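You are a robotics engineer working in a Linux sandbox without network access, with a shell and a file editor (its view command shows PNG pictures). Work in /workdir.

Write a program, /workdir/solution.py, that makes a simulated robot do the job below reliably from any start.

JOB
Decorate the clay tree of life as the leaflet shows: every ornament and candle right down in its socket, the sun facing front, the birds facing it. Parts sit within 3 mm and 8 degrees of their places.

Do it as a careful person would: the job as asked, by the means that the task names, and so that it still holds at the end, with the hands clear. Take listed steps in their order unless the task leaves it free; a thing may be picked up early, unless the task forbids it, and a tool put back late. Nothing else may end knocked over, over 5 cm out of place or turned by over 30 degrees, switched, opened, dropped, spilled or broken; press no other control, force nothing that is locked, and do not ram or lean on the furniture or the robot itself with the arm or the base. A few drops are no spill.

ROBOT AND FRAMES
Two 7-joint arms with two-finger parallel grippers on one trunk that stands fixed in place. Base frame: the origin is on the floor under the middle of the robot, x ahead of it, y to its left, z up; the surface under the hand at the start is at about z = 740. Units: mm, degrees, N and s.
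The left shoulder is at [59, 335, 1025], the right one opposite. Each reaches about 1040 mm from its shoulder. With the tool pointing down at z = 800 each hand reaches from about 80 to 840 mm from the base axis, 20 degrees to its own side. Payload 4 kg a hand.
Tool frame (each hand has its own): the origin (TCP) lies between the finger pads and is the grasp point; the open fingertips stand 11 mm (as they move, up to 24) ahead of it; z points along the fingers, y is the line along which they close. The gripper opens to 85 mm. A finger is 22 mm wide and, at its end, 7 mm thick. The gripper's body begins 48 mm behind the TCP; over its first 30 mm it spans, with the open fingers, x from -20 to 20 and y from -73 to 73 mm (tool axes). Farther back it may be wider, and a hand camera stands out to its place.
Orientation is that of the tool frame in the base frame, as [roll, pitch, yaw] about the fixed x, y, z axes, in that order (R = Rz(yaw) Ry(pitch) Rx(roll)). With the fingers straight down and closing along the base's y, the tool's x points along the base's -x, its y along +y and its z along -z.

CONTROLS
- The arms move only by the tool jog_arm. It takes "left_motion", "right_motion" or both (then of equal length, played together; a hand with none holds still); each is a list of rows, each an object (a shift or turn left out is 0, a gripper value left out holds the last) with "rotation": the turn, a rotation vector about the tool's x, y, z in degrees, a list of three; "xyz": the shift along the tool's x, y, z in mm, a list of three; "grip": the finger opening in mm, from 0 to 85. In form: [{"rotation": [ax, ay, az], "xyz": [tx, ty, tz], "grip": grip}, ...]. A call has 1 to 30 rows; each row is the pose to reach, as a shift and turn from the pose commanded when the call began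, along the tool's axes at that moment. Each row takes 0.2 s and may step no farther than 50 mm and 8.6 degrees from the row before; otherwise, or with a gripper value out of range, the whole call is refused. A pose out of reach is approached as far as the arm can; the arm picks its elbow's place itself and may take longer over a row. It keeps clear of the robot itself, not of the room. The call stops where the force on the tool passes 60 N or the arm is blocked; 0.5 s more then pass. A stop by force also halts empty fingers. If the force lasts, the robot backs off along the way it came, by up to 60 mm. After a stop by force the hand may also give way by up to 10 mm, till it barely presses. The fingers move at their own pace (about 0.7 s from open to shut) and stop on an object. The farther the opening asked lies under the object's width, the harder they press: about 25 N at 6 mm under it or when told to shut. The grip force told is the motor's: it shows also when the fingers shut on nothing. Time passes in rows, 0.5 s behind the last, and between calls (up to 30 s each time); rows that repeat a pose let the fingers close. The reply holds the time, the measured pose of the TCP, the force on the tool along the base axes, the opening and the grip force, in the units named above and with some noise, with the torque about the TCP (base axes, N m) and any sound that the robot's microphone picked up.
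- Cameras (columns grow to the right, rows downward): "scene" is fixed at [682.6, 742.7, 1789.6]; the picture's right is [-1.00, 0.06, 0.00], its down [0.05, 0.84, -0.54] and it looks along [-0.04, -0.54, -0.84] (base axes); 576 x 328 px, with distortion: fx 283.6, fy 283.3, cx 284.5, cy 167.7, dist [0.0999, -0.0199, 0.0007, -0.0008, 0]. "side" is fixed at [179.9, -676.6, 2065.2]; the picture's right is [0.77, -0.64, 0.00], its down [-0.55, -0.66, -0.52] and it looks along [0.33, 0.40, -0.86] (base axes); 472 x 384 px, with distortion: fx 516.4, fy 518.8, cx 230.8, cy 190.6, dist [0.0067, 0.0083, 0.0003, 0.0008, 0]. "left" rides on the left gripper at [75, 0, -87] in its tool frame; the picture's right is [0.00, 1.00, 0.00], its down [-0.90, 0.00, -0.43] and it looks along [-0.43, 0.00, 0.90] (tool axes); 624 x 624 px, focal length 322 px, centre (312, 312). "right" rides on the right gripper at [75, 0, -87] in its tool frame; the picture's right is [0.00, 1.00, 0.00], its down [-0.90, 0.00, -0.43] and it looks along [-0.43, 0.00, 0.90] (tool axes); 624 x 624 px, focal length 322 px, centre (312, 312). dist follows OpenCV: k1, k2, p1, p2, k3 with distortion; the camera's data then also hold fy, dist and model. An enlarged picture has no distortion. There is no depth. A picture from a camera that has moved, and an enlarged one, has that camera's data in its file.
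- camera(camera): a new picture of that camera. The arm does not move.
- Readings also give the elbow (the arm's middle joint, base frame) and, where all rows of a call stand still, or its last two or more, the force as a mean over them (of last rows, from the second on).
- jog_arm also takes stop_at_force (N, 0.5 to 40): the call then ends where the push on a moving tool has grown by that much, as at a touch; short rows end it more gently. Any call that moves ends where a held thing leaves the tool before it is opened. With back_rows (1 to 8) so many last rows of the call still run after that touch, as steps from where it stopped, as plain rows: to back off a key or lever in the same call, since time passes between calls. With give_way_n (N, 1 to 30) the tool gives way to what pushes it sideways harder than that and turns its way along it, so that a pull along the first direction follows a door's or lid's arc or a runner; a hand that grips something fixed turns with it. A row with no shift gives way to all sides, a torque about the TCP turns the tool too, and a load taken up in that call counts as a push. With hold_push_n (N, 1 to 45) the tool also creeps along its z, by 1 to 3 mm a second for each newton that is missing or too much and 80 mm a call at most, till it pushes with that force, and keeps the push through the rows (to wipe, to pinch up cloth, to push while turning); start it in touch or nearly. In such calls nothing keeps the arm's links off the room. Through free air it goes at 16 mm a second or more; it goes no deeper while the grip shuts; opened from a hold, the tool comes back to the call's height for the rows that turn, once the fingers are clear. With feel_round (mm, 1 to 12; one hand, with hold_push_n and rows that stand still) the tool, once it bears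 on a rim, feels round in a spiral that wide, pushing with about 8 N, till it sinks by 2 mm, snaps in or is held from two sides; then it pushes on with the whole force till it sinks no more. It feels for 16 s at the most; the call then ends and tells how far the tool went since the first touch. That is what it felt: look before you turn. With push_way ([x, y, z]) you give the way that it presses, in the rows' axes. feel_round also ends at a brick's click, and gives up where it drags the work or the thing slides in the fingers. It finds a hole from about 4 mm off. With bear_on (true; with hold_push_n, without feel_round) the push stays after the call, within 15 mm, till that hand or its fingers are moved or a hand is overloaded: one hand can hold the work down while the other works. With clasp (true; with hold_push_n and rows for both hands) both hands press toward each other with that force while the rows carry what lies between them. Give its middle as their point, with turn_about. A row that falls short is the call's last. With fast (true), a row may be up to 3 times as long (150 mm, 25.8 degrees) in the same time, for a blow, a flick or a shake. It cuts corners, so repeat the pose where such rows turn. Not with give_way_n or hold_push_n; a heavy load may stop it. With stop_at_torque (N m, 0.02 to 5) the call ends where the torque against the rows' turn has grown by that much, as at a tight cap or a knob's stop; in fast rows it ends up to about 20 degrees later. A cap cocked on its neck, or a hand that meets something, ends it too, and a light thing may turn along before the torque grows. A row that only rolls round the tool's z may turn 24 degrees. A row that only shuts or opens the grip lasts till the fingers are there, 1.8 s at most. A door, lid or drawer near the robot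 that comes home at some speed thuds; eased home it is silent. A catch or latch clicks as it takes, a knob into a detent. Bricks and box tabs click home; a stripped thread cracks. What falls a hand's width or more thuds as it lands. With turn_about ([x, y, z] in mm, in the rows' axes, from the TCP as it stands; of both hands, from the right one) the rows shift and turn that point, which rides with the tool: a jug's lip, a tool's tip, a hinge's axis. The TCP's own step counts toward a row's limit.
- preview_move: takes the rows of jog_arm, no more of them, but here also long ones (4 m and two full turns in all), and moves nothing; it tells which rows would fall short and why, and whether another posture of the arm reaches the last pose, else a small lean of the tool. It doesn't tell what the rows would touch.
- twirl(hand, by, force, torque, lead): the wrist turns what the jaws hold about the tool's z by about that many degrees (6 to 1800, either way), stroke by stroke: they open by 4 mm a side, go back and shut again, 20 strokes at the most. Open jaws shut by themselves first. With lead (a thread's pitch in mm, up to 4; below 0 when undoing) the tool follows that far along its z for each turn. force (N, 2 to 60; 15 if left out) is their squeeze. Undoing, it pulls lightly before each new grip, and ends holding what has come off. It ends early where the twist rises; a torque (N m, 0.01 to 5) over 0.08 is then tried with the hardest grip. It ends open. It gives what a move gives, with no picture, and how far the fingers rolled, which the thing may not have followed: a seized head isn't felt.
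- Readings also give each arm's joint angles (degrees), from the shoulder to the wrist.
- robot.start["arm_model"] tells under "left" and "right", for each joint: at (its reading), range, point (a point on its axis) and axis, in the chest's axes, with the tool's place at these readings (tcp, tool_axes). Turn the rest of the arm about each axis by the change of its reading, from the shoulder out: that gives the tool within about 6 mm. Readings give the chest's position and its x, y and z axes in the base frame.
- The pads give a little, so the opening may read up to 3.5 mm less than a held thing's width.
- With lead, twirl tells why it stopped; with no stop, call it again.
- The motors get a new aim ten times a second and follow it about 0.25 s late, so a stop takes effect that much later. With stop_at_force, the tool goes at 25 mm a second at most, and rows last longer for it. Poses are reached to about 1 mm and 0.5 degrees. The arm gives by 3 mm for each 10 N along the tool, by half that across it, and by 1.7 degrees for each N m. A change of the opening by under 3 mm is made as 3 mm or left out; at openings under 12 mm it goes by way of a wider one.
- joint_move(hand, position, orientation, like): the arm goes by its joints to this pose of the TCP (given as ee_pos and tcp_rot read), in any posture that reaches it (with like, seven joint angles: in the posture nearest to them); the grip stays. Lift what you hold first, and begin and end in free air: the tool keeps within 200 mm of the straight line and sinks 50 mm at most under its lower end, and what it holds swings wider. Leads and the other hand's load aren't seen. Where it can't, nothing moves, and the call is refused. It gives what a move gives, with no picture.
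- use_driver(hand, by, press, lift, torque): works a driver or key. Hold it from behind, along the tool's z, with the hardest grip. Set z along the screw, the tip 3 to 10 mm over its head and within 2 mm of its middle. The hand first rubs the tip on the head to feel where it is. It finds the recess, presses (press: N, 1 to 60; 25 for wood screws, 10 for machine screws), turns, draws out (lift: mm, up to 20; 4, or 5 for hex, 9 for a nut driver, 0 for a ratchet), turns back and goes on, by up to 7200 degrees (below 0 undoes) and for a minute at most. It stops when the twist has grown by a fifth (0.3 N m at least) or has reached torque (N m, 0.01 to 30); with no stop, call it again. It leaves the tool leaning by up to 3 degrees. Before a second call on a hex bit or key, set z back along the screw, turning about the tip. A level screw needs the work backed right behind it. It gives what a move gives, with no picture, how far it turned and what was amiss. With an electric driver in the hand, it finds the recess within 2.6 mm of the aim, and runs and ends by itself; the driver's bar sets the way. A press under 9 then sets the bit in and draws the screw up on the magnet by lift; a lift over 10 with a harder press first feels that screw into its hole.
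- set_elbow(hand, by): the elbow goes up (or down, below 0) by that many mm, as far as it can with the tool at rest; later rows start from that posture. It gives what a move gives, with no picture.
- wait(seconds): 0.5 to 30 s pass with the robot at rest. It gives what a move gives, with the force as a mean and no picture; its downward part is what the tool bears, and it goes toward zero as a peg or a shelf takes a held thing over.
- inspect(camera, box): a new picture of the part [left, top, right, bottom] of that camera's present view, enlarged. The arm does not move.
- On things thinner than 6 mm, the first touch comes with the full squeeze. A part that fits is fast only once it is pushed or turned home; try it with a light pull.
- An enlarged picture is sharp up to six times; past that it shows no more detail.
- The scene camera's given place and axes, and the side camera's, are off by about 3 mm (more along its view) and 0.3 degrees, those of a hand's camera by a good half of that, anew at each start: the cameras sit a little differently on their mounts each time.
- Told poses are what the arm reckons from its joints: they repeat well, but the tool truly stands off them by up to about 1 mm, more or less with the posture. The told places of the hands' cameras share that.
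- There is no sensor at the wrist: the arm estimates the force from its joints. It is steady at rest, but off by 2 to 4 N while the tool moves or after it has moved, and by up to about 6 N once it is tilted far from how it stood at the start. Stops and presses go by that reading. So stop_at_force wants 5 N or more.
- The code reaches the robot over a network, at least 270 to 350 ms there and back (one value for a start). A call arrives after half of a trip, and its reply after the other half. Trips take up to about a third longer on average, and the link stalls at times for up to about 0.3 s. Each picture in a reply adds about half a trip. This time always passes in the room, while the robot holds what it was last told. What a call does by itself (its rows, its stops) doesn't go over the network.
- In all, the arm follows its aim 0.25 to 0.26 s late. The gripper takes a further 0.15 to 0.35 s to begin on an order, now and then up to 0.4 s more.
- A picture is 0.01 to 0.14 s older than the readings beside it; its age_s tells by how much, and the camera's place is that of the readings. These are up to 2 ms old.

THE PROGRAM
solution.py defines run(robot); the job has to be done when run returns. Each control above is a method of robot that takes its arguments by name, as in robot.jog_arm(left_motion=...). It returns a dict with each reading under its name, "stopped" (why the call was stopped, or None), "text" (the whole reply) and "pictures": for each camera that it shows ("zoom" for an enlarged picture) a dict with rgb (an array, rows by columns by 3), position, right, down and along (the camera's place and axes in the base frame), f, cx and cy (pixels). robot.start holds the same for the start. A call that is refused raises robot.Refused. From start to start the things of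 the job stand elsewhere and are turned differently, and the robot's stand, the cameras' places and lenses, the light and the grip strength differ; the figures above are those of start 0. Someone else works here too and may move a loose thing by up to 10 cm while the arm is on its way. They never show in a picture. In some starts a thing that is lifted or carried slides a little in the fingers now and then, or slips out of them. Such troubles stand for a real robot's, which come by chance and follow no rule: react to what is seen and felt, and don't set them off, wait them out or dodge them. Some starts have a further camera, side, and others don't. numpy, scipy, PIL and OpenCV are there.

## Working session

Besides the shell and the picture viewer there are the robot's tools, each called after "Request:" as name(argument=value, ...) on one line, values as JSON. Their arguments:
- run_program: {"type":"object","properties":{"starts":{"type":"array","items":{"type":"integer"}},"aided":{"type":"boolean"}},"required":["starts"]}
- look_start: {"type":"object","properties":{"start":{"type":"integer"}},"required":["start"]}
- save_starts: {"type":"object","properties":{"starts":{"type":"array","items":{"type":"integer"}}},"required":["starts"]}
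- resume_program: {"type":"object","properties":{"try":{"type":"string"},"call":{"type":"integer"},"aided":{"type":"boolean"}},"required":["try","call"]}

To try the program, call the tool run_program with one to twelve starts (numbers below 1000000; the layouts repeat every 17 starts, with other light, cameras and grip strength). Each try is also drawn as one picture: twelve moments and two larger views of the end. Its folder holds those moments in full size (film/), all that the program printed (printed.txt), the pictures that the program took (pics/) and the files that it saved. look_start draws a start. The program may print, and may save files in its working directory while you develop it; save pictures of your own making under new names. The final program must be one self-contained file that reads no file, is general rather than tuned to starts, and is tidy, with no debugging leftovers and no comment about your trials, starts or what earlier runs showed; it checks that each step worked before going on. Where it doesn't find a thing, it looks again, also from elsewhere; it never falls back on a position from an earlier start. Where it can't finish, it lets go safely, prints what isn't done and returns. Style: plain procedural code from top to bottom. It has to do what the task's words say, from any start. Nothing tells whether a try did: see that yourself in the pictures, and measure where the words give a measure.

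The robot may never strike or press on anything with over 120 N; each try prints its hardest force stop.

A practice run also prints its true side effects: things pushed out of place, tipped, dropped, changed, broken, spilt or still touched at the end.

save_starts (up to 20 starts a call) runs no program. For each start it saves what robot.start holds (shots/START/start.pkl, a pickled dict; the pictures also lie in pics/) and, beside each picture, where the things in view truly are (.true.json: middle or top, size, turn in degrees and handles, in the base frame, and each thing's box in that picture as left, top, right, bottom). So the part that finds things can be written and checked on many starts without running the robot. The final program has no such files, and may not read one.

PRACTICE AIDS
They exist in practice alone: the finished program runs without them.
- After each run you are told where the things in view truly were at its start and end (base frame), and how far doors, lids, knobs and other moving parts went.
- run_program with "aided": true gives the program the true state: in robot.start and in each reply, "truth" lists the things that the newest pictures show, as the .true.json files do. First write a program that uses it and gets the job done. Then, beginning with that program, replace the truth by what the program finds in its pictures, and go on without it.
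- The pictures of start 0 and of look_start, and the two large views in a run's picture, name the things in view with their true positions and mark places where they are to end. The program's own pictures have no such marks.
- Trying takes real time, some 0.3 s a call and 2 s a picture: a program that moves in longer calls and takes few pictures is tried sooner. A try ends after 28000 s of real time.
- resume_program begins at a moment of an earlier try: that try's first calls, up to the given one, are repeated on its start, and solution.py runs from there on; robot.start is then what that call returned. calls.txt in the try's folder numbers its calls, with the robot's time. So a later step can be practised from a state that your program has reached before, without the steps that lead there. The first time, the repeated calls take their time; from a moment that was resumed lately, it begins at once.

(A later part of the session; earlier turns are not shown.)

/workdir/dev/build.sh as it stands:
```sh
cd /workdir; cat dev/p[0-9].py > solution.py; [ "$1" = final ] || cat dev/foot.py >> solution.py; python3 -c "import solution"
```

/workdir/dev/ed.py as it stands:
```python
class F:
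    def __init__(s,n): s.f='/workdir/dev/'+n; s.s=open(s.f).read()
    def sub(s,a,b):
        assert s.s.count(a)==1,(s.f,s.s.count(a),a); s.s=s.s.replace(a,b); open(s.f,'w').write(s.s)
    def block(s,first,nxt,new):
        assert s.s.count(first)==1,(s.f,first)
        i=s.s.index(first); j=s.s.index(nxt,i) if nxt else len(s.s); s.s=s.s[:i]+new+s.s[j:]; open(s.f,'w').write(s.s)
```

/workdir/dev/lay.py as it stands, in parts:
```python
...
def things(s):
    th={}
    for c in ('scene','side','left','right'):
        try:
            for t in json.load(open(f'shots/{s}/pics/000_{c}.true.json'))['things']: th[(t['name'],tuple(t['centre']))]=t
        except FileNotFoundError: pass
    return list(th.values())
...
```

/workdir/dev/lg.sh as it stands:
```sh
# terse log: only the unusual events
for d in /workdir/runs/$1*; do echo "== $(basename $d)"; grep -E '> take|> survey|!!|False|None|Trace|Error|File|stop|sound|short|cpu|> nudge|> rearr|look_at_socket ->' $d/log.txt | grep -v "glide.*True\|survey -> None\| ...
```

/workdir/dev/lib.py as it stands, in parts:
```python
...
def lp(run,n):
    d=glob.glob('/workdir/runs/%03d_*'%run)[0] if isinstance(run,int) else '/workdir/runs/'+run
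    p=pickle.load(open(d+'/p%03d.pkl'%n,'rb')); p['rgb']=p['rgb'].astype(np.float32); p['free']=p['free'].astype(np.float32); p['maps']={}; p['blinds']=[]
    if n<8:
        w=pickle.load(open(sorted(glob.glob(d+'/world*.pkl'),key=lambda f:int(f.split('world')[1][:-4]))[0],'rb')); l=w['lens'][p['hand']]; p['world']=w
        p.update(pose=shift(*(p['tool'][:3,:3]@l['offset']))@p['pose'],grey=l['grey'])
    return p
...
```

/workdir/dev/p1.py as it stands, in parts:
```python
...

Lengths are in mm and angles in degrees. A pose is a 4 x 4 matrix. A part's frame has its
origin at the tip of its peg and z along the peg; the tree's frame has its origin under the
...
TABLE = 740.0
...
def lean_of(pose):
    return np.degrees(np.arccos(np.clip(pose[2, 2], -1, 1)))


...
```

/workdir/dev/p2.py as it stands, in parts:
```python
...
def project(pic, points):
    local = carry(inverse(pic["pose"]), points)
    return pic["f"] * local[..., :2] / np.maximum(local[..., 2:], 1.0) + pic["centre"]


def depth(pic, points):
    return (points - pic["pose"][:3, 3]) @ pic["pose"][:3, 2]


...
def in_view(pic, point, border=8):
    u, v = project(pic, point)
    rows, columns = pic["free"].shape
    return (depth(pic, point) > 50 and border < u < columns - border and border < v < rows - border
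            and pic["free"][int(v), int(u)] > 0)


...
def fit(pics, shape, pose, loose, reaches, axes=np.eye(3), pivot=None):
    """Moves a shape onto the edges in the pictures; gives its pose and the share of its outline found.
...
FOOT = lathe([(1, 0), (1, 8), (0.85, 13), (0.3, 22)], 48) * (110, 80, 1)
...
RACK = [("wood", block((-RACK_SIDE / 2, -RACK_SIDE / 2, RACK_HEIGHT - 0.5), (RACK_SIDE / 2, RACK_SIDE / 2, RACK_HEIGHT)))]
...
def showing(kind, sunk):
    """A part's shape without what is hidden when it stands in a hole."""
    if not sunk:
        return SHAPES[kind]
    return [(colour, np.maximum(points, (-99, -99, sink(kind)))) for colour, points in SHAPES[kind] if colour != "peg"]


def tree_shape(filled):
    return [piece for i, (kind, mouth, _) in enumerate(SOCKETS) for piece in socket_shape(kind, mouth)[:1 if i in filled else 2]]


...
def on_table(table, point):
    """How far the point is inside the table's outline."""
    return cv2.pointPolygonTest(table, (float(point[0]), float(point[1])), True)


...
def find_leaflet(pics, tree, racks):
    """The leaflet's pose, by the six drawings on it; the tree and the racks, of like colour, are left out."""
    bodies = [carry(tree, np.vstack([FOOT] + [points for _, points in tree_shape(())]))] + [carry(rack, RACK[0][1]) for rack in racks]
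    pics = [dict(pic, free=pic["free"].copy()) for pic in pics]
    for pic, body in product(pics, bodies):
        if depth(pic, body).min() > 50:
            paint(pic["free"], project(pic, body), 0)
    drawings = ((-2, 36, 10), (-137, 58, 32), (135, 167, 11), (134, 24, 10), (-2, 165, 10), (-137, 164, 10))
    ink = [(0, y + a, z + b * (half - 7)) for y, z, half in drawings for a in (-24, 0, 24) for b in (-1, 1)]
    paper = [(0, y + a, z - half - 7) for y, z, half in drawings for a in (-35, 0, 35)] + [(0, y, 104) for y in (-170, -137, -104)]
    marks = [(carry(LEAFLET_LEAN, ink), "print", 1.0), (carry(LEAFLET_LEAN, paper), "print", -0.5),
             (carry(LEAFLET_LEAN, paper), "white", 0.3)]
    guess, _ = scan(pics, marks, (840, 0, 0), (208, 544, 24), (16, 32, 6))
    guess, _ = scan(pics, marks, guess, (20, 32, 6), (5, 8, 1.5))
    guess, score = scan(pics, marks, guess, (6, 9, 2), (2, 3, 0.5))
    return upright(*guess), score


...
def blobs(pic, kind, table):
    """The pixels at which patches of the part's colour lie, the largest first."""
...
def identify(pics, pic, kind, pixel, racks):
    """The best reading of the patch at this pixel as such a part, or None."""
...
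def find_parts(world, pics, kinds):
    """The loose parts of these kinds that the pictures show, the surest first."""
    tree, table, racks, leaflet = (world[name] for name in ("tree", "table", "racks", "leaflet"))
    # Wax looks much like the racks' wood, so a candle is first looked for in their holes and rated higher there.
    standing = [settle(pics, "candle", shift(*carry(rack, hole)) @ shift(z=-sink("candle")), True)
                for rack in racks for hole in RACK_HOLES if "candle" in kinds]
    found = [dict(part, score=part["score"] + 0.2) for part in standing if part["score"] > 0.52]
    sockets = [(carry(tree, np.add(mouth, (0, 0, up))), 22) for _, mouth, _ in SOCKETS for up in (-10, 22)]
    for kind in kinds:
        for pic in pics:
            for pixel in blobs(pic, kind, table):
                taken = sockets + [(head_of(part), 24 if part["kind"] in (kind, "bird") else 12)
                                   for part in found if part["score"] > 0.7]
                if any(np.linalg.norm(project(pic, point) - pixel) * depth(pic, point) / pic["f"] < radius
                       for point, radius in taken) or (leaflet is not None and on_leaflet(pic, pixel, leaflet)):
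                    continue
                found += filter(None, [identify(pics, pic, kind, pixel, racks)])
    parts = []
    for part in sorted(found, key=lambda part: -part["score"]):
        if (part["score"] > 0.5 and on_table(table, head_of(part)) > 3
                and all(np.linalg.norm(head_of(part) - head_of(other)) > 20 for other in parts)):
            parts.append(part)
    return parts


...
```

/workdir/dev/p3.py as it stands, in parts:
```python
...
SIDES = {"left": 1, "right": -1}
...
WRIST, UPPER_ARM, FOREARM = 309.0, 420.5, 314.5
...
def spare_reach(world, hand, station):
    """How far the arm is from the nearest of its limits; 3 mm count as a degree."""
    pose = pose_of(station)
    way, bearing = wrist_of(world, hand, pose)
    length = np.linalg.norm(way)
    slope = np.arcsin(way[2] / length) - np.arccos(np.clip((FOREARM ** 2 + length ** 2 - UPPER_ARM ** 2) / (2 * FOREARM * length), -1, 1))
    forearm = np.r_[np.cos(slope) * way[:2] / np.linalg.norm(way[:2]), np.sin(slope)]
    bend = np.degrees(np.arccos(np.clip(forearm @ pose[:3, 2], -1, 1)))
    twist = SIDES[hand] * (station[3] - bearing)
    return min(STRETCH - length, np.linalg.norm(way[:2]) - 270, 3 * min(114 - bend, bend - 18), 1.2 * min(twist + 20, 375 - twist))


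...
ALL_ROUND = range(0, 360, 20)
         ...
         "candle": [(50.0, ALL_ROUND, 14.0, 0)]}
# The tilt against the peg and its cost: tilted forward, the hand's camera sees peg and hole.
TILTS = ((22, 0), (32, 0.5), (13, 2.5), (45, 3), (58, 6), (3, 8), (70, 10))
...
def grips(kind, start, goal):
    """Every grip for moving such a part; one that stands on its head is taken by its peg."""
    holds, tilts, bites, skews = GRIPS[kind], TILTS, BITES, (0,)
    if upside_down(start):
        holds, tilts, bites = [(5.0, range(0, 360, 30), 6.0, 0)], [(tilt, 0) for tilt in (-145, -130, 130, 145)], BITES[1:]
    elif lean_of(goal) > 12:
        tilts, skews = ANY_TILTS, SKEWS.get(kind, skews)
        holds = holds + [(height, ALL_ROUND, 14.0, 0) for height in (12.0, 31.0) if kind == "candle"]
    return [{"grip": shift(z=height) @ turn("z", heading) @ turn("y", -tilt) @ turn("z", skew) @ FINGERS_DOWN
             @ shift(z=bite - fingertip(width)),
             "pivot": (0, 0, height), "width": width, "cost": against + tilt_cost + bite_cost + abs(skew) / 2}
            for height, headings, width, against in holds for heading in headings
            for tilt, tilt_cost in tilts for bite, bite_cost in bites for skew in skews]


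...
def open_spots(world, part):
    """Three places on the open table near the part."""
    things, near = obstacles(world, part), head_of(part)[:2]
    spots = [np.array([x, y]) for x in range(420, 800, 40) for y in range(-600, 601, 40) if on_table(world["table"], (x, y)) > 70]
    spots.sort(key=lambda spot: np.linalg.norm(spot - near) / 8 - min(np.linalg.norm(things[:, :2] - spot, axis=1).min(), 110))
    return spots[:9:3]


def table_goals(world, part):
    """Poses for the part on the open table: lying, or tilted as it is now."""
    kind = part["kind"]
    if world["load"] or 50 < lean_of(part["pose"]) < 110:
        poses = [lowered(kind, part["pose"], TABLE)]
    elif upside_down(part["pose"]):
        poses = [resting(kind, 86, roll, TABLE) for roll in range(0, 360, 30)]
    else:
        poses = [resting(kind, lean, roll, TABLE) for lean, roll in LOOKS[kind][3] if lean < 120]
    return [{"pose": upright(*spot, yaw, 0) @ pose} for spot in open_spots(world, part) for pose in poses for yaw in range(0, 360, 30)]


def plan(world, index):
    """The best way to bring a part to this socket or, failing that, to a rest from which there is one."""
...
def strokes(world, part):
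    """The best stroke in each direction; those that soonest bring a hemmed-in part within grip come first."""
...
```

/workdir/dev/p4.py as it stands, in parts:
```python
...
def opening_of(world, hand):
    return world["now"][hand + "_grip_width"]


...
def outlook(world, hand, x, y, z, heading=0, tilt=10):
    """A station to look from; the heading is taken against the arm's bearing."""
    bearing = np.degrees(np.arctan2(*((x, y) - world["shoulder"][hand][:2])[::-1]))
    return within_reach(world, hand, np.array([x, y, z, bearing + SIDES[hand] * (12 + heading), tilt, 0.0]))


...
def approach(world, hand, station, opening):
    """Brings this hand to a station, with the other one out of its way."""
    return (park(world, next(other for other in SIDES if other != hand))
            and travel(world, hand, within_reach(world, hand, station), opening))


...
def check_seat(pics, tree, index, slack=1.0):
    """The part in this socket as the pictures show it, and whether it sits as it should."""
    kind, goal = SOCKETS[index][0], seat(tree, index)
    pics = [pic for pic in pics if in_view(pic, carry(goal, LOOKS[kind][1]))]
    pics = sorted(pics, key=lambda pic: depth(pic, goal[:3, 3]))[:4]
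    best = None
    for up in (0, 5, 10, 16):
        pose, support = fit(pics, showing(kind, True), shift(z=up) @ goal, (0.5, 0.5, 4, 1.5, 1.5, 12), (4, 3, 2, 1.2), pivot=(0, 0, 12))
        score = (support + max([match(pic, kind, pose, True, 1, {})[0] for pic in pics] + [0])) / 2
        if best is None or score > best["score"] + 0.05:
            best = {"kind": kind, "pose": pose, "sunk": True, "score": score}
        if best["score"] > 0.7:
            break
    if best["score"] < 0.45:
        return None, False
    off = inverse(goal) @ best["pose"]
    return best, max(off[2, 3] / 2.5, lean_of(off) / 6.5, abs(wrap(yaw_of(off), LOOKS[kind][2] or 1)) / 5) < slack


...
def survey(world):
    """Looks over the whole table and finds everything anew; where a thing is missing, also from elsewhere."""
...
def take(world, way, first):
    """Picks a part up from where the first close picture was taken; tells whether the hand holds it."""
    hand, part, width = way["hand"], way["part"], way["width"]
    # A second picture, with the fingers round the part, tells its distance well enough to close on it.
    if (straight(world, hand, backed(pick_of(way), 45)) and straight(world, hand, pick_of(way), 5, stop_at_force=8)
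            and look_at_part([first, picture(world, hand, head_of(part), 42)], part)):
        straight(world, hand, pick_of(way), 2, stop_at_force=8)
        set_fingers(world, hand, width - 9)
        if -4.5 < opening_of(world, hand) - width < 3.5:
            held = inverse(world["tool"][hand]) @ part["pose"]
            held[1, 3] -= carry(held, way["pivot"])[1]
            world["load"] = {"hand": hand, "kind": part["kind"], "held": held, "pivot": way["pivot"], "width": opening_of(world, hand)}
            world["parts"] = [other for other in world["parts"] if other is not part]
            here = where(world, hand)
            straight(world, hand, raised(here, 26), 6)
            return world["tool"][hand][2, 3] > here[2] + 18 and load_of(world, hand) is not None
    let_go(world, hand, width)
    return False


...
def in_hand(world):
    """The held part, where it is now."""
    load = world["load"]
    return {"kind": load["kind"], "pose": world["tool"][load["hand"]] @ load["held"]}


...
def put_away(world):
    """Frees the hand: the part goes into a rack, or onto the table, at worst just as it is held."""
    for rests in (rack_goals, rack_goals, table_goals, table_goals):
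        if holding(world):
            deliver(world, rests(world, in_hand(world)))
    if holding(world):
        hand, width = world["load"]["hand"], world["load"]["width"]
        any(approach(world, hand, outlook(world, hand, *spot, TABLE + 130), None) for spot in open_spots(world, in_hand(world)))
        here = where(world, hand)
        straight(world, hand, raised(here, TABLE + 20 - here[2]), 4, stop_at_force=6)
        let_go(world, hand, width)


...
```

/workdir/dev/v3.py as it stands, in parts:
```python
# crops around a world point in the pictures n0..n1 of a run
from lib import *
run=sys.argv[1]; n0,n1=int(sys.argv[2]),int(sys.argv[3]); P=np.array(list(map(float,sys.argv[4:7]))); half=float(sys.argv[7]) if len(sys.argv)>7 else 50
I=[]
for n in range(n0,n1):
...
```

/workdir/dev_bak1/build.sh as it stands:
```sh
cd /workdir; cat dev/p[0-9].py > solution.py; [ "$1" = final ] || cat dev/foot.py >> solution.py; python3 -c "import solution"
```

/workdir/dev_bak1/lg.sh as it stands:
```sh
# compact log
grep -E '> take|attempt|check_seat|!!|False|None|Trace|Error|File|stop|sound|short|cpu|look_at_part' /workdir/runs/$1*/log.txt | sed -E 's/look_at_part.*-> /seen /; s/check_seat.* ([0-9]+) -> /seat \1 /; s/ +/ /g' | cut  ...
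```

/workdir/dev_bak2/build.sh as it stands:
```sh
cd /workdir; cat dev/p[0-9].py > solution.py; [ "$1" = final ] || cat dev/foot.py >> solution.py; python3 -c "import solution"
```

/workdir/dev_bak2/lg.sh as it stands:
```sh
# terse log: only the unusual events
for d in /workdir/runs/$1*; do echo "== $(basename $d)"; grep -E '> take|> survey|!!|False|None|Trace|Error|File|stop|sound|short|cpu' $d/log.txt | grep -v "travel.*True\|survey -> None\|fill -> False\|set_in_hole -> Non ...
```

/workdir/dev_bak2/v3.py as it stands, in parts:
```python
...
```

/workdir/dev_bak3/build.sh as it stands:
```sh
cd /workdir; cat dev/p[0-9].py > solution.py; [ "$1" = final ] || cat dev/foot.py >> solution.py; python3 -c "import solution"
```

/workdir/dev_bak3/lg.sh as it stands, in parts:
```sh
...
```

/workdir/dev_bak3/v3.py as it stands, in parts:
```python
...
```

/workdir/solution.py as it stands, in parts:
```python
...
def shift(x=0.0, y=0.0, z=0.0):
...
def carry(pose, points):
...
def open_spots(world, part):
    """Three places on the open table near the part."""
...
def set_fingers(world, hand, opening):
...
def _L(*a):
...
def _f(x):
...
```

```bash
cd /workdir && sed -i 's/for part in standing if part\["score"\] > 0.52\]/for part in standing if part["score"] > 0.5]/' dev/p2.py && grep -A9 -B2 "#405 t777" runs/022_start10006/log.txt | grep -v "fit " | cut -c1-150; echo; grep -A45 -B1 "#574 t1077" runs/022_start9004/log.txt | grep -v "fit " | head -12| cut -c1-150; grep -h "check_seat.* 1[56] -> (candle" runs/02[012]*/log.txt | grep -o " l[0-9.]*) sunk" | tr -d 'a-z) ' | sort -n | tr '\n' ' '
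```

```text
  look_at_holder  (pic106, pic107) T(621.6 -84.6 739.4 y-89.4 l0.1) socket16 -> T(621.7 -84.7 739.4 y-89.4 l0.1)
    #404 t774 jog 14 [667.2 -222.3 939.5] F [3.1 -0.9 -0.1] w 13.7 gf 30.1 
    #405 t777 jog 8 [667.1 -222.5 934.8] F [2.0 0.0 0.6] w 13.7 gf 29.9 stopped in row 8 (right hand): the force on the tool changed by as much as was

  look_at_holder  (pic143, pic144) T(552.0 7.0 740.1 y-94.9 l0.0) socket16 -> T(551.9 7.0 740.1 y-94.9 l0.0)
    #574 t1077 jog 14 [579.7 -135.6 948.2] F [2.2 1.8 1.1] w 13.9 gf 25.6 stopped in row 14 (left hand): the force on the tool changed by as much as w
  look_in_hand  pic145 True -> True candle held T(25.9 -0.1 56.9 y-116.2 l148.5)
  look_in_hand  pic146 -> True candle held T(24.7 -0.2 56.6 y-116.4 l149.2)
  look_at_holder  (pic143, pic146) T(551.9 7.0 740.1 y-94.9 l0.0) socket16 -> T(551.9 6.8 740.2 y-94.9 l0.1)
    #580 t1088 jog 14 [579.5 -135.3 944.7] F [2.8 0.0 1.0] w 13.9 gf 25.4 
    #581 t1090 jog 9 [579.4 -135.2 932.7] F [-0.1 -0.1 -0.2] w 13.9 gf 25.6 
  look_in_hand  pic147 True -> True candle held T(24.0 -0.1 57.9 y-116.4 l150.7)
    #583 t1092 jog 1 [579.4 -135.1 932.4] F [0.7 -0.6 -1.8] w 27.5 gf 0.0 
 set_in_hole -> T(551.9 6.8 740.2 y-94.9 l0.1)
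 check_seat (pic148) T(551.9 6.8 740.2 y-94.9 l0.1) 16 -> (candle T(585.0 -132.6 870.0 y-88.2 l1.0) sunk1 sc0.82, True)
fill -> True
0.6 1.0 1.0 1.5 1.7 1.8 1.9 1.9 2.0 2.0 2.0 2.1 2.1 2.2 2.2 2.2 2.3 2.3 2.3 2.4 2.4 2.4 2.5 2.5 2.5 2.6 2.6 2.7 2.7 2.7 2.7 2.8 2.9 2.9 3.1 3.4 
```

```bash
cd /workdir && python3 - <<'E'
import sys; sys.path.insert(0,'/workdir/dev')
from ed import F
F('p4.py').sub('''        any(approach(world, hand, outlook(world, hand, *spot, TABLE + 130), None) for spot in open_spots(world, in_hand(world)))
''','''        for spot in open_spots(world, in_hand(world)):
            if approach(world, hand, outlook(world, hand, *spot, TABLE + 130), None):
                break
''')
F('p1.py').sub('''Lengths are in mm''','''The hands' cameras first survey the table. Each part is then looked at from close by, taken,
measured in the fingers, felt into its socket and checked there. A part that no grip can bring
to its socket is taken anew by way of a rack or the open table. Whatever fails leads to a new survey.

Lengths are in mm''')
E
sh dev/build.sh final; python3 -m pyflakes solution.py 2>&1 | head; awk '{ if (length($0)>135) n++ } END {print n+0, "long lines", NR}' solution.py; grep -n "print(\|open(\|#.*start\b" solution.py; ls runs/022_start9004 | grep -v "^p[0-9]\|^world"; ls runs/022_start9004/pics | tail -4; ls runs/022_start9004/film | tail -4; python3 - <<'E'
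import ast,re
s=open('/workdir/solution.py').read(); t=ast.parse(s)
names=[n.name for n in t.body if isinstance(n,ast.FunctionDef)]+[x.id for n in t.body if isinstance(n,ast.Assign) for tt in n.targets for x in ast.walk(tt) if isinstance(x,ast.Name)]
print('unused:',[n for n in names if len(re.findall(r'\b%s\b'%n,s))<2])
E
```

```text
python3.13: No module named pyflakes
2 long lines 1575
1563:        print("Nothing is done: the tree was not found.")
1575:    print("Not in place: " + ", ".join(left_out) if left_out else "Every ornament and candle is in its socket.")
calls.txt
film
film.png
log.txt
pics
printed.txt
solution.py
664_zoom.json
664_zoom.png
667_zoom.json
667_zoom.png
08_724s.png
09_848s.png
10_991s.png
11_1131s.png
unused: ['run']
```

```bash
cd /workdir && cat > dev/inject.py <<'E'


# ======== dev fault injection
_drive=drive; _deliver=deliver; _I={'n':0}
def drive(world,hand,stations,grip=None,**o):
    import sys
    load=world['load']
    if load and sys._getframe(1).f_code.co_name=='glide':
        if 'rng' not in _I:
            _I['rng']=np.random.default_rng(int(abs(world['tree'][0,3]))//10); _I['at']=set(_I['rng'].choice(17,2,replace=False)+1)
        _I['n']+=1
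        if _I['n'] in _I['at']:
            k=int(_I['rng'].uniform(.05,.8)*len(stations))+1
            _drive(world,hand,stations[:k]); _L('!! DROP',load['kind'],_f(in_hand(world)['pose']))
            set_fingers(world,hand,load['width']+10); set_fingers(world,hand,load['width']-9)
            return False
    return _drive(world,hand,stations,grip,**o)
def deliver(world,goals):
    if _I['n']>=3 and not _I.get('done') and world['load'] and world['load']['kind'] in('apple','blue flower','pink flower'):
        _I['c']=_I.get('c',0)+1; _I['done']=_I['c']>=6; _L('!! deliver refused'); return False
    return _deliver(world,goals)
E
sh dev/build.sh; cat dev/inject.py >> solution.py; rm -rf runs/014_* runs/016_start13 runs/016_start4 runs/016_start9
```

```text
(no output)
```

Request:
run_program(starts=[1,8,10,11], aided=true)

```text
start 1: the program ran to its end; ended at 1399 s after 669 calls; force stops 0; side effects: none; picture: runs/023_start1/film.png
truly, at the start (base frame, mm): clay tree middle [657.0, 142.0, 832.0], turned 107.0 degrees; clay apple middle [682.0, 598.0, 764.0], turned 178.0 degrees; clay apple middle [737.0, -326.0, 764.0], turned 0.0 degrees; clay flower middle [465.0, 393.0, 762.0], turned -53.0 degrees; clay flower middle [472.0, -167.0, 762.0], turned 14.0 degrees; clay leaf middle [566.0, 379.0, 776.0], turned -93.0 degrees; clay leaf middle [561.0, -107.0, 776.0], turned -98.0 degrees; clay flower middle [483.0, 240.0, 762.0], turned -22.0 degrees; clay flower middle [785.0, -147.0, 762.0], turned 78.0 degrees; clay flower middle [621.0, 602.0, 762.0], turned -11.0 degrees; clay flower middle [486.0, 160.0, 762.0], turned -145.0 degrees; clay leaf middle [639.0, 444.0, 776.0], turned -93.0 degrees; clay leaf middle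 [699.0, -127.0, 776.0], turned -98.0 degrees; clay sun middle [709.0, 440.0, 778.0], turned -93.0 degrees; clay bird middle [642.0, 512.0, 773.0], turned -93.0 degrees; clay bird middle [621.0, -183.0, 773.0], turned -98.0 degrees
truly, at the end (base frame, mm): clay tree middle [657.0, 142.0, 832.0], turned 107.0 degrees; clay apple middle [710.0, 192.0, 818.0], turned 163.0 degrees; clay apple middle [729.0, 131.0, 818.0], turned 7.0 degrees; clay flower middle [747.0, 71.0, 811.0], turned -74.0 degrees; clay flower middle [692.0, 251.0, 811.0], turned -13.0 degrees; clay leaf middle [715.0, -14.0, 854.0], turned -73.0 degrees; clay leaf middle [764.0, 14.0, 814.0], turned -73.0 degrees; clay flower middle [657.0, 178.0, 871.0], turned -72.0 degrees; clay flower middle [676.0, 113.0, 871.0], turned 107.0 degrees; clay flower middle [637.0, 241.0, 861.0], turned -71.0 degrees; clay flower middle [696.0, 50.0, 861.0], turned -131.0 degrees; clay leaf middle [674.0, 308.0, 814.0], turned -73.0 degrees; clay leaf middle [618.0, 304.0, 854.0], turned -72.0 degrees; clay sun middle [614.0, 129.0, 941.0], turned -73.0 degrees; clay bird middle [594.0, 195.0, 921.0], turned -73.0 degrees; clay bird middle [634.0, 63.0, 921.0], turned 107.0 degrees
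Every ornament and candle is in its socket.

start 8: the program ran to its end; ended at 1988 s after 926 calls; force stops 0; side effects: none; picture: runs/023_start8/film.png
truly, at the start (base frame, mm): clay tree middle [535.0, 25.0, 832.0], turned -90.0 degrees; clay apple middle [549.0, 506.0, 764.0], turned 161.0 degrees; clay apple middle [440.0, -202.0, 764.0], turned 77.0 degrees; clay flower middle [373.0, 5.0, 762.0], turned 143.0 degrees; clay flower middle [588.0, -194.0, 762.0], turned 168.0 degrees; clay leaf middle [445.0, 282.0, 776.0], turned -90.0 degrees; clay leaf middle [500.0, -296.0, 776.0], turned -77.0 degrees; clay flower middle [581.0, 244.0, 762.0], turned 76.0 degrees; clay flower middle [329.0, -212.0, 762.0], turned -88.0 degrees; clay flower middle [361.0, 333.0, 762.0], turned -84.0 degrees; clay flower middle [377.0, -316.0, 762.0], turned -149.0 degrees; clay leaf middle [515.0, 350.0, 776.0], turned -90.0 degrees; clay leaf middle [636.0, -264.0, 776.0], turned -77.0 degrees; clay sun middle [585.0, 350.0, 778.0], turned -90.0 degrees; clay bird middle [515.0, 419.0, 773.0], turned -90.0 degrees; clay bird middle [584.0, -346.0, 773.0], turned -77.0 degrees
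truly, at the end (base frame, mm): clay tree middle [535.0, 25.0, 832.0], turned -90.0 degrees; clay apple middle [470.0, -7.0, 818.0], turned -55.0 degrees; clay apple middle [470.0, 57.0, 818.0], turned 86.0 degrees; clay flower middle [470.0, 119.0, 811.0], turned 150.0 degrees; clay flower middle [470.0, -69.0, 811.0], turned -29.0 degrees; clay leaf middle [470.0, 179.0, 814.0], turned -90.0 degrees; clay leaf middle [470.0, -129.0, 814.0], turned -90.0 degrees; clay flower middle [525.0, 59.0, 871.0], turned 89.0 degrees; clay flower middle [525.0, -9.0, 871.0], turned -89.0 degrees; clay flower middle [499.0, 193.0, 752.0], turned 107.0 degrees; clay flower middle [525.0, -75.0, 861.0], turned -150.0 degrees; clay leaf middle [525.0, 191.0, 854.0], turned -92.0 degrees; clay leaf middle [525.0, -141.0, 854.0], turned -90.0 degrees; clay sun middle [580.0, 25.0, 941.0], turned -91.0 degrees; clay bird middle [580.0, 94.0, 921.0], turned -90.0 degrees; clay bird middle [580.0, -44.0, 921.0], turned 90.0 degrees
Not in place: pink flower

start 10: the program ran to its end; ended at 2372 s after 1116 calls; force stops 0; side effects: tree apple broken; picture: runs/023_start10/film.png
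truly, at the start (base frame, mm): clay tree middle [622.0, -86.0, 832.0], turned -89.0 degrees; clay apple middle [444.0, 299.0, 764.0], turned -43.0 degrees; clay apple middle [455.0, -193.0, 764.0], turned 157.0 degrees; clay flower middle [475.0, 183.0, 762.0], turned -40.0 degrees; clay flower middle [493.0, -71.0, 762.0], turned -94.0 degrees; clay leaf middle [573.0, 166.0, 776.0], turned -78.0 degrees; clay leaf middle [545.0, -332.0, 776.0], turned -90.0 degrees; clay flower middle [472.0, 16.0, 762.0], turned -158.0 degrees; clay flower middle [453.0, -419.0, 762.0], turned 98.0 degrees; clay flower middle [796.0, 362.0, 762.0], turned 139.0 degrees; clay flower middle [748.0, -502.0, 762.0], turned 112.0 degrees; clay leaf middle [628.0, 247.0, 776.0], turned -78.0 degrees; clay leaf middle [685.0, -332.0, 776.0], turned -90.0 degrees; clay sun middle [697.0, 261.0, 778.0], turned -78.0 degrees; clay bird middle [614.0, 315.0, 773.0], turned -78.0 degrees; clay bird middle [615.0, -399.0, 773.0], turned -90.0 degrees
truly, at the end (base frame, mm): clay tree middle [622.0, -86.0, 832.0], turned -89.0 degrees; clay apple middle [556.0, -55.0, 818.0], turned -52.0 degrees; clay apple middle [5493.0, -11145.0, -59999.0], turned -138.0 degrees; clay flower middle [556.0, 7.0, 811.0], turned -29.0 degrees; clay flower middle [558.0, -181.0, 811.0], turned -89.0 degrees; clay leaf middle [555.0, 67.0, 814.0], turned -90.0 degrees; clay leaf middle [559.0, -240.0, 814.0], turned -90.0 degrees; clay flower middle [611.0, -52.0, 871.0], turned -149.0 degrees; clay flower middle [612.0, -120.0, 871.0], turned 92.0 degrees; clay flower middle [613.0, -186.0, 861.0], turned 91.0 degrees; clay flower middle [611.0, 14.0, 861.0], turned 149.0 degrees; clay leaf middle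 [610.0, 80.0, 854.0], turned -90.0 degrees; clay leaf middle [614.0, -252.0, 854.0], turned -89.0 degrees; clay sun middle [667.0, -85.0, 941.0], turned -89.0 degrees; clay bird middle [666.0, -17.0, 921.0], turned -90.0 degrees; clay bird middle [668.0, -154.0, 921.0], turned 90.0 degrees
Not in place: apple

start 11: the program ran to its end; ended at 2779 s after 1369 calls; force stops 0; side effects: none; picture: runs/023_start11/film.png
truly, at the start (base frame, mm): clay tree middle [553.0, 7.0, 832.0], turned -95.0 degrees; clay apple middle [411.0, 101.0, 764.0], turned -157.0 degrees; clay apple middle [351.0, -165.0, 764.0], turned -9.0 degrees; clay flower middle [720.0, 314.0, 762.0], turned 104.0 degrees; clay flower middle [702.0, -128.0, 762.0], turned -70.0 degrees; clay leaf middle [374.0, 284.0, 776.0], turned -109.0 degrees; clay leaf middle [454.0, -221.0, 776.0], turned -92.0 degrees; clay flower middle [380.0, 9.0, 762.0], turned -130.0 degrees; clay flower middle [684.0, -327.0, 762.0], turned 152.0 degrees; clay flower middle [639.0, 278.0, 762.0], turned 4.0 degrees; clay flower middle [390.0, -106.0, 762.0], turned -84.0 degrees; clay leaf middle [462.0, 325.0, 776.0], turned -109.0 degrees; clay leaf middle [593.0, -226.0, 776.0], turned -92.0 degrees; clay sun middle [528.0, 302.0, 778.0], turned -109.0 degrees; clay bird middle [485.0, 390.0, 773.0], turned -109.0 degrees; clay bird middle [521.0, -290.0, 773.0], turned -92.0 degrees
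truly, at the end (base frame, mm): clay tree middle [553.0, 7.0, 832.0], turned -95.0 degrees; clay apple middle [491.0, 44.0, 818.0], turned -152.0 degrees; clay apple middle [485.0, -20.0, 818.0], turned -77.0 degrees; clay flower middle [496.0, 106.0, 811.0], turned 87.0 degrees; clay flower middle [480.0, -81.0, 811.0], turned 147.0 degrees; clay leaf middle [501.0, 166.0, 814.0], turned -95.0 degrees; clay leaf middle [475.0, -142.0, 814.0], turned -96.0 degrees; clay flower middle [546.0, 41.0, 871.0], turned -155.0 degrees; clay flower middle [540.0, -27.0, 871.0], turned 145.0 degrees; clay flower middle [551.0, 107.0, 861.0], turned 24.0 degrees; clay flower middle [534.0, -92.0, 861.0], turned -94.0 degrees; clay leaf middle [557.0, 173.0, 854.0], turned -95.0 degrees; clay leaf middle [528.0, -158.0, 854.0], turned -96.0 degrees; clay sun middle [598.0, 2.0, 941.0], turned -97.0 degrees; clay bird middle [563.0, 636.0, 755.0], turned -105.0 degrees; clay bird middle [514.0, -116.0, 749.0], turned -137.0 degrees
Not in place: bird, bird
```

```bash
cd /workdir; sh dev/lg.sh 023 110 | grep -v "deliver refused" | uniq | head -90
```

```text
== 023_start1
 > take way(left leaf w7 c0.7 to socket5) pic8
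!! DROP leaf T(648.2 410.1 790.1 y92.3 l0.5)
 glide left [672.4 314.0 899.1 286.7 22.1 0.2] None -> False [-5.2 55.3 30.8 65.5 -46.1 78.9 -50.6]
 > rearrange left [672.4 314.0 899.1 286.7 22.1 0.2]
 > take way(left yellow flower w36 c1.5 to socket3) pic14
!! DROP yellow flower T(465.7 392.6 839.2 y6.9 l0.5)
 glide left [692.7 256.5 901.1 256.8 22.1 0.1] None -> False [-27.4 29.3 -2.9 104.1 -23.8 56.4 -57.2]
[survey]
 > take way(left apple w28 c2.5 to socket1) pic30
> approach left [777.1 599.0 870.0 32.2 10.0 0.0] None
 #143 t299 jog 9 [776.9 599.2 788.5]  w 27.5 gf 37.3 stop 2 
[survey]
 > take way(left apple w28 c51.3 to tableT(724.6 576.4 744.9 y136.0 l74.4)) pic40
[survey]
 > take way(right apple w28 c19.4 to rackT(550.4 -174.0 746.0 y0.0 l0.0)) pic56
 > take way(right yellow flower w37 c40.3 to rackT(541.4 -241.2 746.0 y150.0 l0.0)) pic67
 #307 t692 jog 14 [548.9 -248.3 809.2]  w 36.5 gf 37.7 stop 13 
 #313 t703 jog 14 [548.8 -249.4 807.7]  w 36.5 gf 37.9 stop 14 
 #319 t713 jog 14 [544.6 -245.6 809.3]  w 36.5 gf 37.6 stop 7 
[survey]
 > take way(right candle w14 c0.1 to socket15) pic150
 look_at_socket -> (apple T(710.4 191.3 792.8 y108.0 l0.8) sunk1 sc0.92, True)
cpu 238
== 023_start10
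 > take way(left apple w28 c0.1 to socket1) pic26
> approach left [388.8 -355.3 870.0 -52.9 10.0 0.0] None
 #110 t230 jog 9 [387.5 -355.2 775.3]  w 28.1 gf 40.2 stop 7 
[survey]
 > take way(right pink flower w36 c0.5 to socket9) pic136
!! DROP pink flower T(666.3 -308.3 900.0 y15.7 l0.3)
 glide right [610.4 -186.5 949.7 1.0 22.3 -0.3] None -> False [-25.0 42.1 -54.6 86.5 55.6 56.5 121.6]
[survey]
 > take way(right blue flower w36 c0.3 to socket6) pic168
!! DROP blue flower T(471.4 16.3 834.5 y22.0 l0.4)
 glide right [610.5 -49.8 959.6 -59.2 21.8 -0.1] None -> False [30.8 54.8 -45.1 68.9 50.8 88.9 34.4]
[survey]
 > take way(right pink flower w6 c48.4 to tableT(522.0 -631.1 756.5 y143.1 l86.0)) pic194
[survey]
cpu 582
== 023_start11
 > take way(left apple w28 c0.1 to socket1) pic26
> approach left [369.8 -362.5 870.0 -54.1 10.0 0.0] None
 #119 t243 jog 9 [369.6 -363.2 788.0]  w 28.1 gf 32.2 stop 3 
[survey]
 > take way(left bird w20 c3.6 to socket13) pic96
!! DROP bird T(485.3 388.6 874.2 y-109.9 l0.4)
 glide left [604.1 75.6 1002.6 264.6 22.0 0.4] None -> False [-32.1 35.1 -18.7 88.2 -7.7 71.3 -51.4]
[survey]
 > take way(right bird w20 c11.1 to socket13) pic116
!! DROP bird T(521.0 -289.3 875.2 y-91.7 l0.7)
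 glide right [602.7 64.0 1002.5 -275.1 21.9 0.1] None -> False [30.6 47.6 73.5 97.2 -61.5 91.1 -36.3]
[survey]
 > nudge bird T(494.6 -96.8 746.9 y-137.1 l82.7) sunk0 sc0.59
[survey]
 > nudge bird T(494.5 -96.6 746.4 y-137.0 l83.0) sunk0 sc0.59
[survey]
 > nudge bird T(494.6 -96.4 746.3 y-137.5 l82.9) sunk0 sc0.59
[survey]
 > take way(left sun w12 c0.2 to socket12) pic190
 > nudge bird T(494.6 -96.6 746.6 y-137.3 l82.9) sunk0 sc0.59
[survey]
 > nudge bird T(494.7 -96.6 746.3 y-137.2 l82.9) sunk0 sc0.58
[survey]
 look_at_socket -> (leaf T(501.2 166.2 784.7 y-95.3 l0.2) sunk1 sc0.90, True)
 > nudge bird T(494.5 -96.6 746.6 y-137.1 l83.2) sunk0 sc0.59
[survey]
 > nudge bird T(494.7 -96.7 746.2 y-137.3 l82.6) sunk0 sc0.59
[survey]
 > nudge bird T(494.6 -96.4 746.6 y-137.4 l83.1) sunk0 sc0.59
[survey]
 > take way(right candle w14 c0.1 to socket16) pic287
 > nudge bird T(494.6 -96.6 746.9 y-137.3 l82.6) sunk0 sc0.59
[survey]
 > nudge bird T(494.6 -96.7 746.7 y-137.2 l83.2) sunk0 sc0.59
[survey]
 > nudge bird T(494.6 -96.5 746.4 y-137.3 l82.9) sunk0 sc0.58
[survey]
 > nudge bird T(494.9 -96.3 746.5 y-137.4 l82.6) sunk0 sc0.59
[survey]
cpu 686
== 023_start8
 > take way(right leaf w7 c0.3 to socket4) pic8
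!! DROP leaf T(453.7 251.6 794.2 y89.8 l0.5)
 glide right [468.9 173.3 897.3 -269.6 22.0 -0.1] None -> False [48.1 51.8 -3.3 66.9 -15.2 45.4 -131.0]
[survey]
 > take way(left apple w28 c0.4 to socket0) pic30
> approach left [660.0 520.0 870.0 29.1 10.0 0.0] None
 #128 t264 jog 9 [660.3 519.8 787.9]  w 28.1 gf 25.6 stop 3 
[survey]
```

```bash
cd /workdir && grep -n "^ *bird T" runs/023_start11/log.txt | cut -c1-90 | sed -n 3,9p; grep -n "DROP\|> nudge\|> take.*pink" runs/023_start8/log.txt | cut -c1-100 | head; grep -n "^ *pink flower T" runs/023_start8/log.txt | tail -5 | cut -c1-90; ls runs/023_start8/world* runs/023_start11/world* | tr '\n' ' ' | sed 's/runs.023_start//g'
```

```text
218:    bird T(485.0 389.5 746.0 y-109.4 l0.2) sunk1 sc0.76
220:    bird T(520.7 -290.3 746.1 y-92.6 l0.1) sunk1 sc0.74
716:    bird T(520.6 -290.3 746.2 y-92.3 l0.0) sunk1 sc0.78
766:    bird T(494.6 -96.8 746.9 y-137.1 l82.7) sunk0 sc0.59
800:    bird T(494.5 -96.6 746.4 y-137.0 l83.0) sunk0 sc0.59
834:    bird T(494.6 -96.4 746.3 y-137.5 l82.9) sunk0 sc0.59
868:    bird T(494.6 -96.6 746.6 y-137.3 l82.9) sunk0 sc0.59
45:!! DROP leaf T(453.7 251.6 794.2 y89.8 l0.5)
507: > take  way(left pink flower w36 c0.0 pick[374.0 -316.5 789.7 1.3 22.1 -0.0] to socket9) pic72
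594: > take  way(left pink flower w36 c0.7 pick[362.7 337.9 790.7 245.7 21.9 -0.0] to socket8) pic90
601:!! DROP pink flower T(499.9 155.1 879.5 y82.6 l0.3)
659: > nudge  pink flower T(534.7 188.4 740.8 y139.6 l63.2) sunk0 sc0.54
715: > nudge  pink flower T(516.2 202.9 744.4 y-157.3 l65.0) sunk0 sc0.57
766: > nudge  pink flower T(516.6 202.7 744.2 y-157.7 l65.8) sunk0 sc0.58
1021: > nudge  pink flower T(516.1 202.5 744.3 y-158.0 l64.8) sunk0 sc0.56
1066: > nudge  pink flower T(516.6 202.3 744.3 y-158.0 l65.2) sunk0 sc0.54
713:    pink flower T(516.2 202.9 744.4 y-157.3 l65.0) sunk0 sc0.57
764:    pink flower T(516.6 202.7 744.2 y-157.7 l65.8) sunk0 sc0.58
813:    pink flower T(516.1 202.5 744.3 y-158.0 l64.8) sunk0 sc0.56
1064:    pink flower T(516.6 202.3 744.3 y-158.0 l65.2) sunk0 sc0.54
1101:    pink flower T(516.2 202.8 744.3 y-158.0 l65.5) sunk0 sc0.52
11/world116.pkl 11/world136.pkl 11/world154.pkl 11/world172.pkl 11/world190.pkl 11/world214.pkl 11/world233.pkl 11/world251.pkl 11/world269.pkl 11/world287.pkl 11/world311.pkl 11/world329.pkl 11/world347.pkl 11/world36.pkl 11/world365.pkl 11/world8.pkl 8/world100.pkl 8/world109.pkl 8/world128.pkl 8/world147.pkl 8/world166.pkl 8/world18.pkl 8/world221.pkl 8/world239.pkl 8/world40.pkl 8/world8.pkl 
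```

```bash
cd /workdir && python3 dev/v3.py 023_start11 118 136 563 636 755 60 && ADD=1 python3 dev/v3.py 023_start8 110 128 499 193 752 70 && cat > dev/q9.py <<'E'
from lib import *
r='023_start11'; pics=[lp(r,n) for n in range(120,136)]; w=pickle.load(open('runs/'+r+'/world136.pkl','rb'))
P=np.array([563,636,755.]); print('on table',on_table(w['table'],P))
for i,p in enumerate(pics):
    if in_view(p,P):
        for px in blobs(p,'bird',w['table']):
            if np.linalg.norm(px-project(p,P))*depth(p,P)/p['f']<45:
                q=identify(pics,p,'bird',px,w['racks']); print(i,q and (round(q['score'],2),round(q['support'],2),q['pose'][:3,3].round(),round(lean_of(q['pose']))))
E
python3 dev/q9.py
```

```text
on table -15.0
```

View /workdir/dev/a.png

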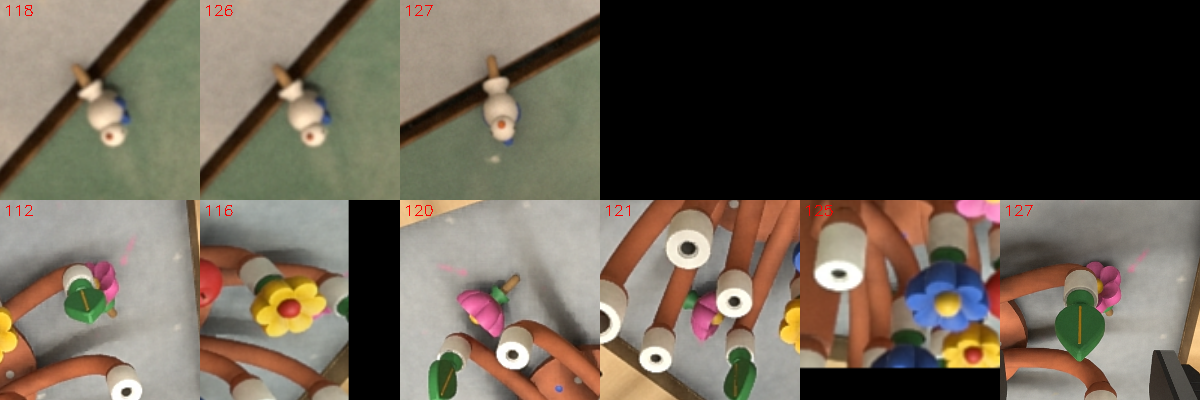

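```bash
cd /workdir && cp dev/p3.py dev/p3.keep && python3 - <<'E'
import sys; sys.path.insert(0,'/workdir/dev')
from ed import F
F('p3.py').sub('''        holds = holds + [(height, ALL_ROUND, 14.0, 0) for height in (12.0, 31.0) if kind == "candle"]
''','''        holds = holds + ([(height, ALL_ROUND, 14.0, 0) for height in (12.0, 31.0)] if kind == "candle" else [STALK_GRIP])
''')
F('p3.py').sub('''# The tilt against the peg and its cost''','''STALK_GRIP = (14.0, ALL_ROUND, 15.0, 30)
# The tilt against the peg and its cost''')
E
cat > dev/q10.py <<'E'
from lib import *
for f,kind,idx in (('023_start8/world128','pink flower',8),('023_start8/world239','pink flower',8),('023_start11/world136','bird',13)):
    w=pickle.load(open('runs/'+f+'.pkl','rb')); w['failed']=[]
    part=[p for p in w['parts'] if p['kind']==kind][0]
    t=time.time(); way=plan(w,idx)
    print(f,round(part['score'],2),'way',way and (way['hand'],way['width'],round(way['cost']),way['pick'].round()),round(time.time()-t),end=' ')
    t=time.time(); s=strokes(w,part); print('strokes',len(s),s and (s[0][2].round(),s[0][3][:2].round()),round(time.time()-t))
E
python3 dev/q10.py; grep -A8 "> nudge" runs/023_start8/log.txt | grep "nudge\|jog\|approach" | cut -c1-130 | head -12
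```

```text
023_start8/world128 0.57 way None 5 strokes 0 [] 17
023_start8/world239 0.52 way None 5 strokes 0 [] 18
023_start11/world136 0.59 way None 1 strokes 0 [] 9
 > nudge  pink flower T(534.7 188.4 740.8 y139.6 l63.2) sunk0 sc0.54
  > approach  left [522.6 266.8 821.8 120.0 -45.0 0.0] 14.00
  approach -> True
    #444 t979 jog 8 [547.6 224.2 773.0] F [-2.0 -0.7 0.7] w 14.4 gf 0.1 
    #445 t984 jog 18 [491.4 224.5 772.3] F [-0.6 -0.7 0.9] w 14.4 gf 0.0 
    #447 t987 jog 1 [546.5 223.6 772.0] F [-1.0 -0.7 1.2] w 14.4 gf 0.1 
 nudge -> None
 > nudge  pink flower T(516.2 202.9 744.4 y-157.3 l65.0) sunk0 sc0.57
 nudge -> None
   #520 t1157 jog 1 [411.1 469.3 1071.2] F [-0.9 -1.3 1.0] w 85.2 gf 0.0 
 > nudge  pink flower T(516.6 202.7 744.2 y-157.7 l65.8) sunk0 sc0.58
 nudge -> None
```

```bash
cd /workdir && mv dev/p3.keep dev/p3.py && python3 - <<'E'
import sys; sys.path.insert(0,'/workdir/dev')
from ed import F
g=F('p3.py')
g.sub('"""Three places on the open table near the part."""','"""Places on the open table, the freest and nearest to the part first."""')
g.sub('''    spots.sort(key=lambda spot: np.linalg.norm(spot - near) / 8 - min(np.linalg.norm(things[:, :2] - spot, axis=1).min(), 110))
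    return spots[:9:3]
''','''    return sorted(spots, key=lambda spot: np.linalg.norm(spot - near) / 8 - min(np.linalg.norm(things[:, :2] - spot, axis=1).min(), 110))
''')
g.sub('for spot in open_spots(world, part) for pose in poses for yaw in range(0, 360, 30)]','for spot in open_spots(world, part)[:9:3]\n            for pose in poses for yaw in range(0, 360, 30)]')
F('p4.py').sub('''        for spot in open_spots(world, in_hand(world)):
            if approach(world, hand, outlook(world, hand, *spot, TABLE + 130), None):
                break
''','''        stations = [outlook(world, hand, *spot, TABLE + 130) for spot in open_spots(world, in_hand(world))]
        for station in [station for station in stations if on_table(world["table"], station) > 130][:3]:
            if approach(world, hand, station, None):
                break
''')
E
cat > dev/q11.py <<'E'
from lib import *
w=pickle.load(open('runs/023_start10/world8.pkl','rb'))
part=[p for p in w['parts'] if p['kind']=='apple'][0]
for hand in SIDES:
    st=[outlook(w,hand,*s,TABLE+130) for s in open_spots(w,part)]
    print([s[:2].round() for s in st if on_table(w['table'],s)>130][:3])
print(len(table_goals(w,part)), w['table'][:,0].min(0), w['table'][:,0].max(0))
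E
python3 dev/q11.py; sh dev/build.sh final; awk 'length($0)>132 {print NR": "length($0)}' solution.py; md5sum solution.py; tail -3 solution.py; rm -rf runs/023_*/p*.pkl runs/023_*/pics; rm -f log.txt
```

```text
[array([780.,  80.]), array([754.,  12.]), array([769.,  45.])]
[array([720.,  44.]), array([750., -14.]), array([735.,  16.])]
36 [ 393. -687.] [1017.  519.]
527: 134
749: 138
988: 137
1244: 137
1338: 135
19098a6c315612c8c480fbeb20bc911b  solution.py
        park(world, hand)
    left_out = [kind for i, (kind, _, _) in enumerate(SOCKETS) if i not in world["filled"]]
    print("Not in place: " + ", ".join(left_out) if left_out else "Every ornament and candle is in its socket.")
```

```bash
cd /workdir && python3 - <<'E'
import sys; sys.path.insert(0,'/workdir/dev')
from ed import F
F('p2.py').sub('''    bodies = [carry(tree, np.vstack([FOOT] + [points for _, points in tree_shape(())]))] + [carry(rack, RACK[0][1]) for rack in racks]
''','''    bodies = [carry(rack, RACK[0][1]) for rack in racks]
    bodies.append(carry(tree, np.vstack([FOOT] + [points for _, points in tree_shape(())])))
''')
g=F('p3.py')
g.sub('''    slope = np.arcsin(way[2] / length) - np.arccos(np.clip((FOREARM ** 2 + length ** 2 - UPPER_ARM ** 2) / (2 * FOREARM * length), -1, 1))
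''','''    at_wrist = np.arccos(np.clip((FOREARM ** 2 + length ** 2 - UPPER_ARM ** 2) / (2 * FOREARM * length), -1, 1))
    slope = np.arcsin(way[2] / length) - at_wrist
''')
g.sub('''    return sorted(spots, key=lambda spot: np.linalg.norm(spot - near) / 8 - min(np.linalg.norm(things[:, :2] - spot, axis=1).min(), 110))
''','''    return sorted(spots, key=lambda spot: np.linalg.norm(spot - near) / 8
                  - min(np.linalg.norm(things[:, :2] - spot, axis=1).min(), 110))
''')
f=F('p4.py')
f.sub('''        pose, support = fit(pics, showing(kind, True), shift(z=up) @ goal, (0.5, 0.5, 4, 1.5, 1.5, 12), (4, 3, 2, 1.2), pivot=(0, 0, 12))
''','''        pose, support = fit(pics, showing(kind, True), shift(z=up) @ goal, (0.5, 0.5, 4, 1.5, 1.5, 12), (4, 3, 2, 1.2),
                            pivot=(0, 0, 12))
''')
f.sub('''"held": held, "pivot": way["pivot"], "width": opening_of(world, hand)}
''','''"held": held, "pivot": way["pivot"],
                             "width": opening_of(world, hand)}
''')
E
sh dev/build.sh final; md5sum solution.py; cp solution.py dev/final_candidate.py
```

```text
7fcf59ff313aa645ed0ba4a7c2c46c76  solution.py
```

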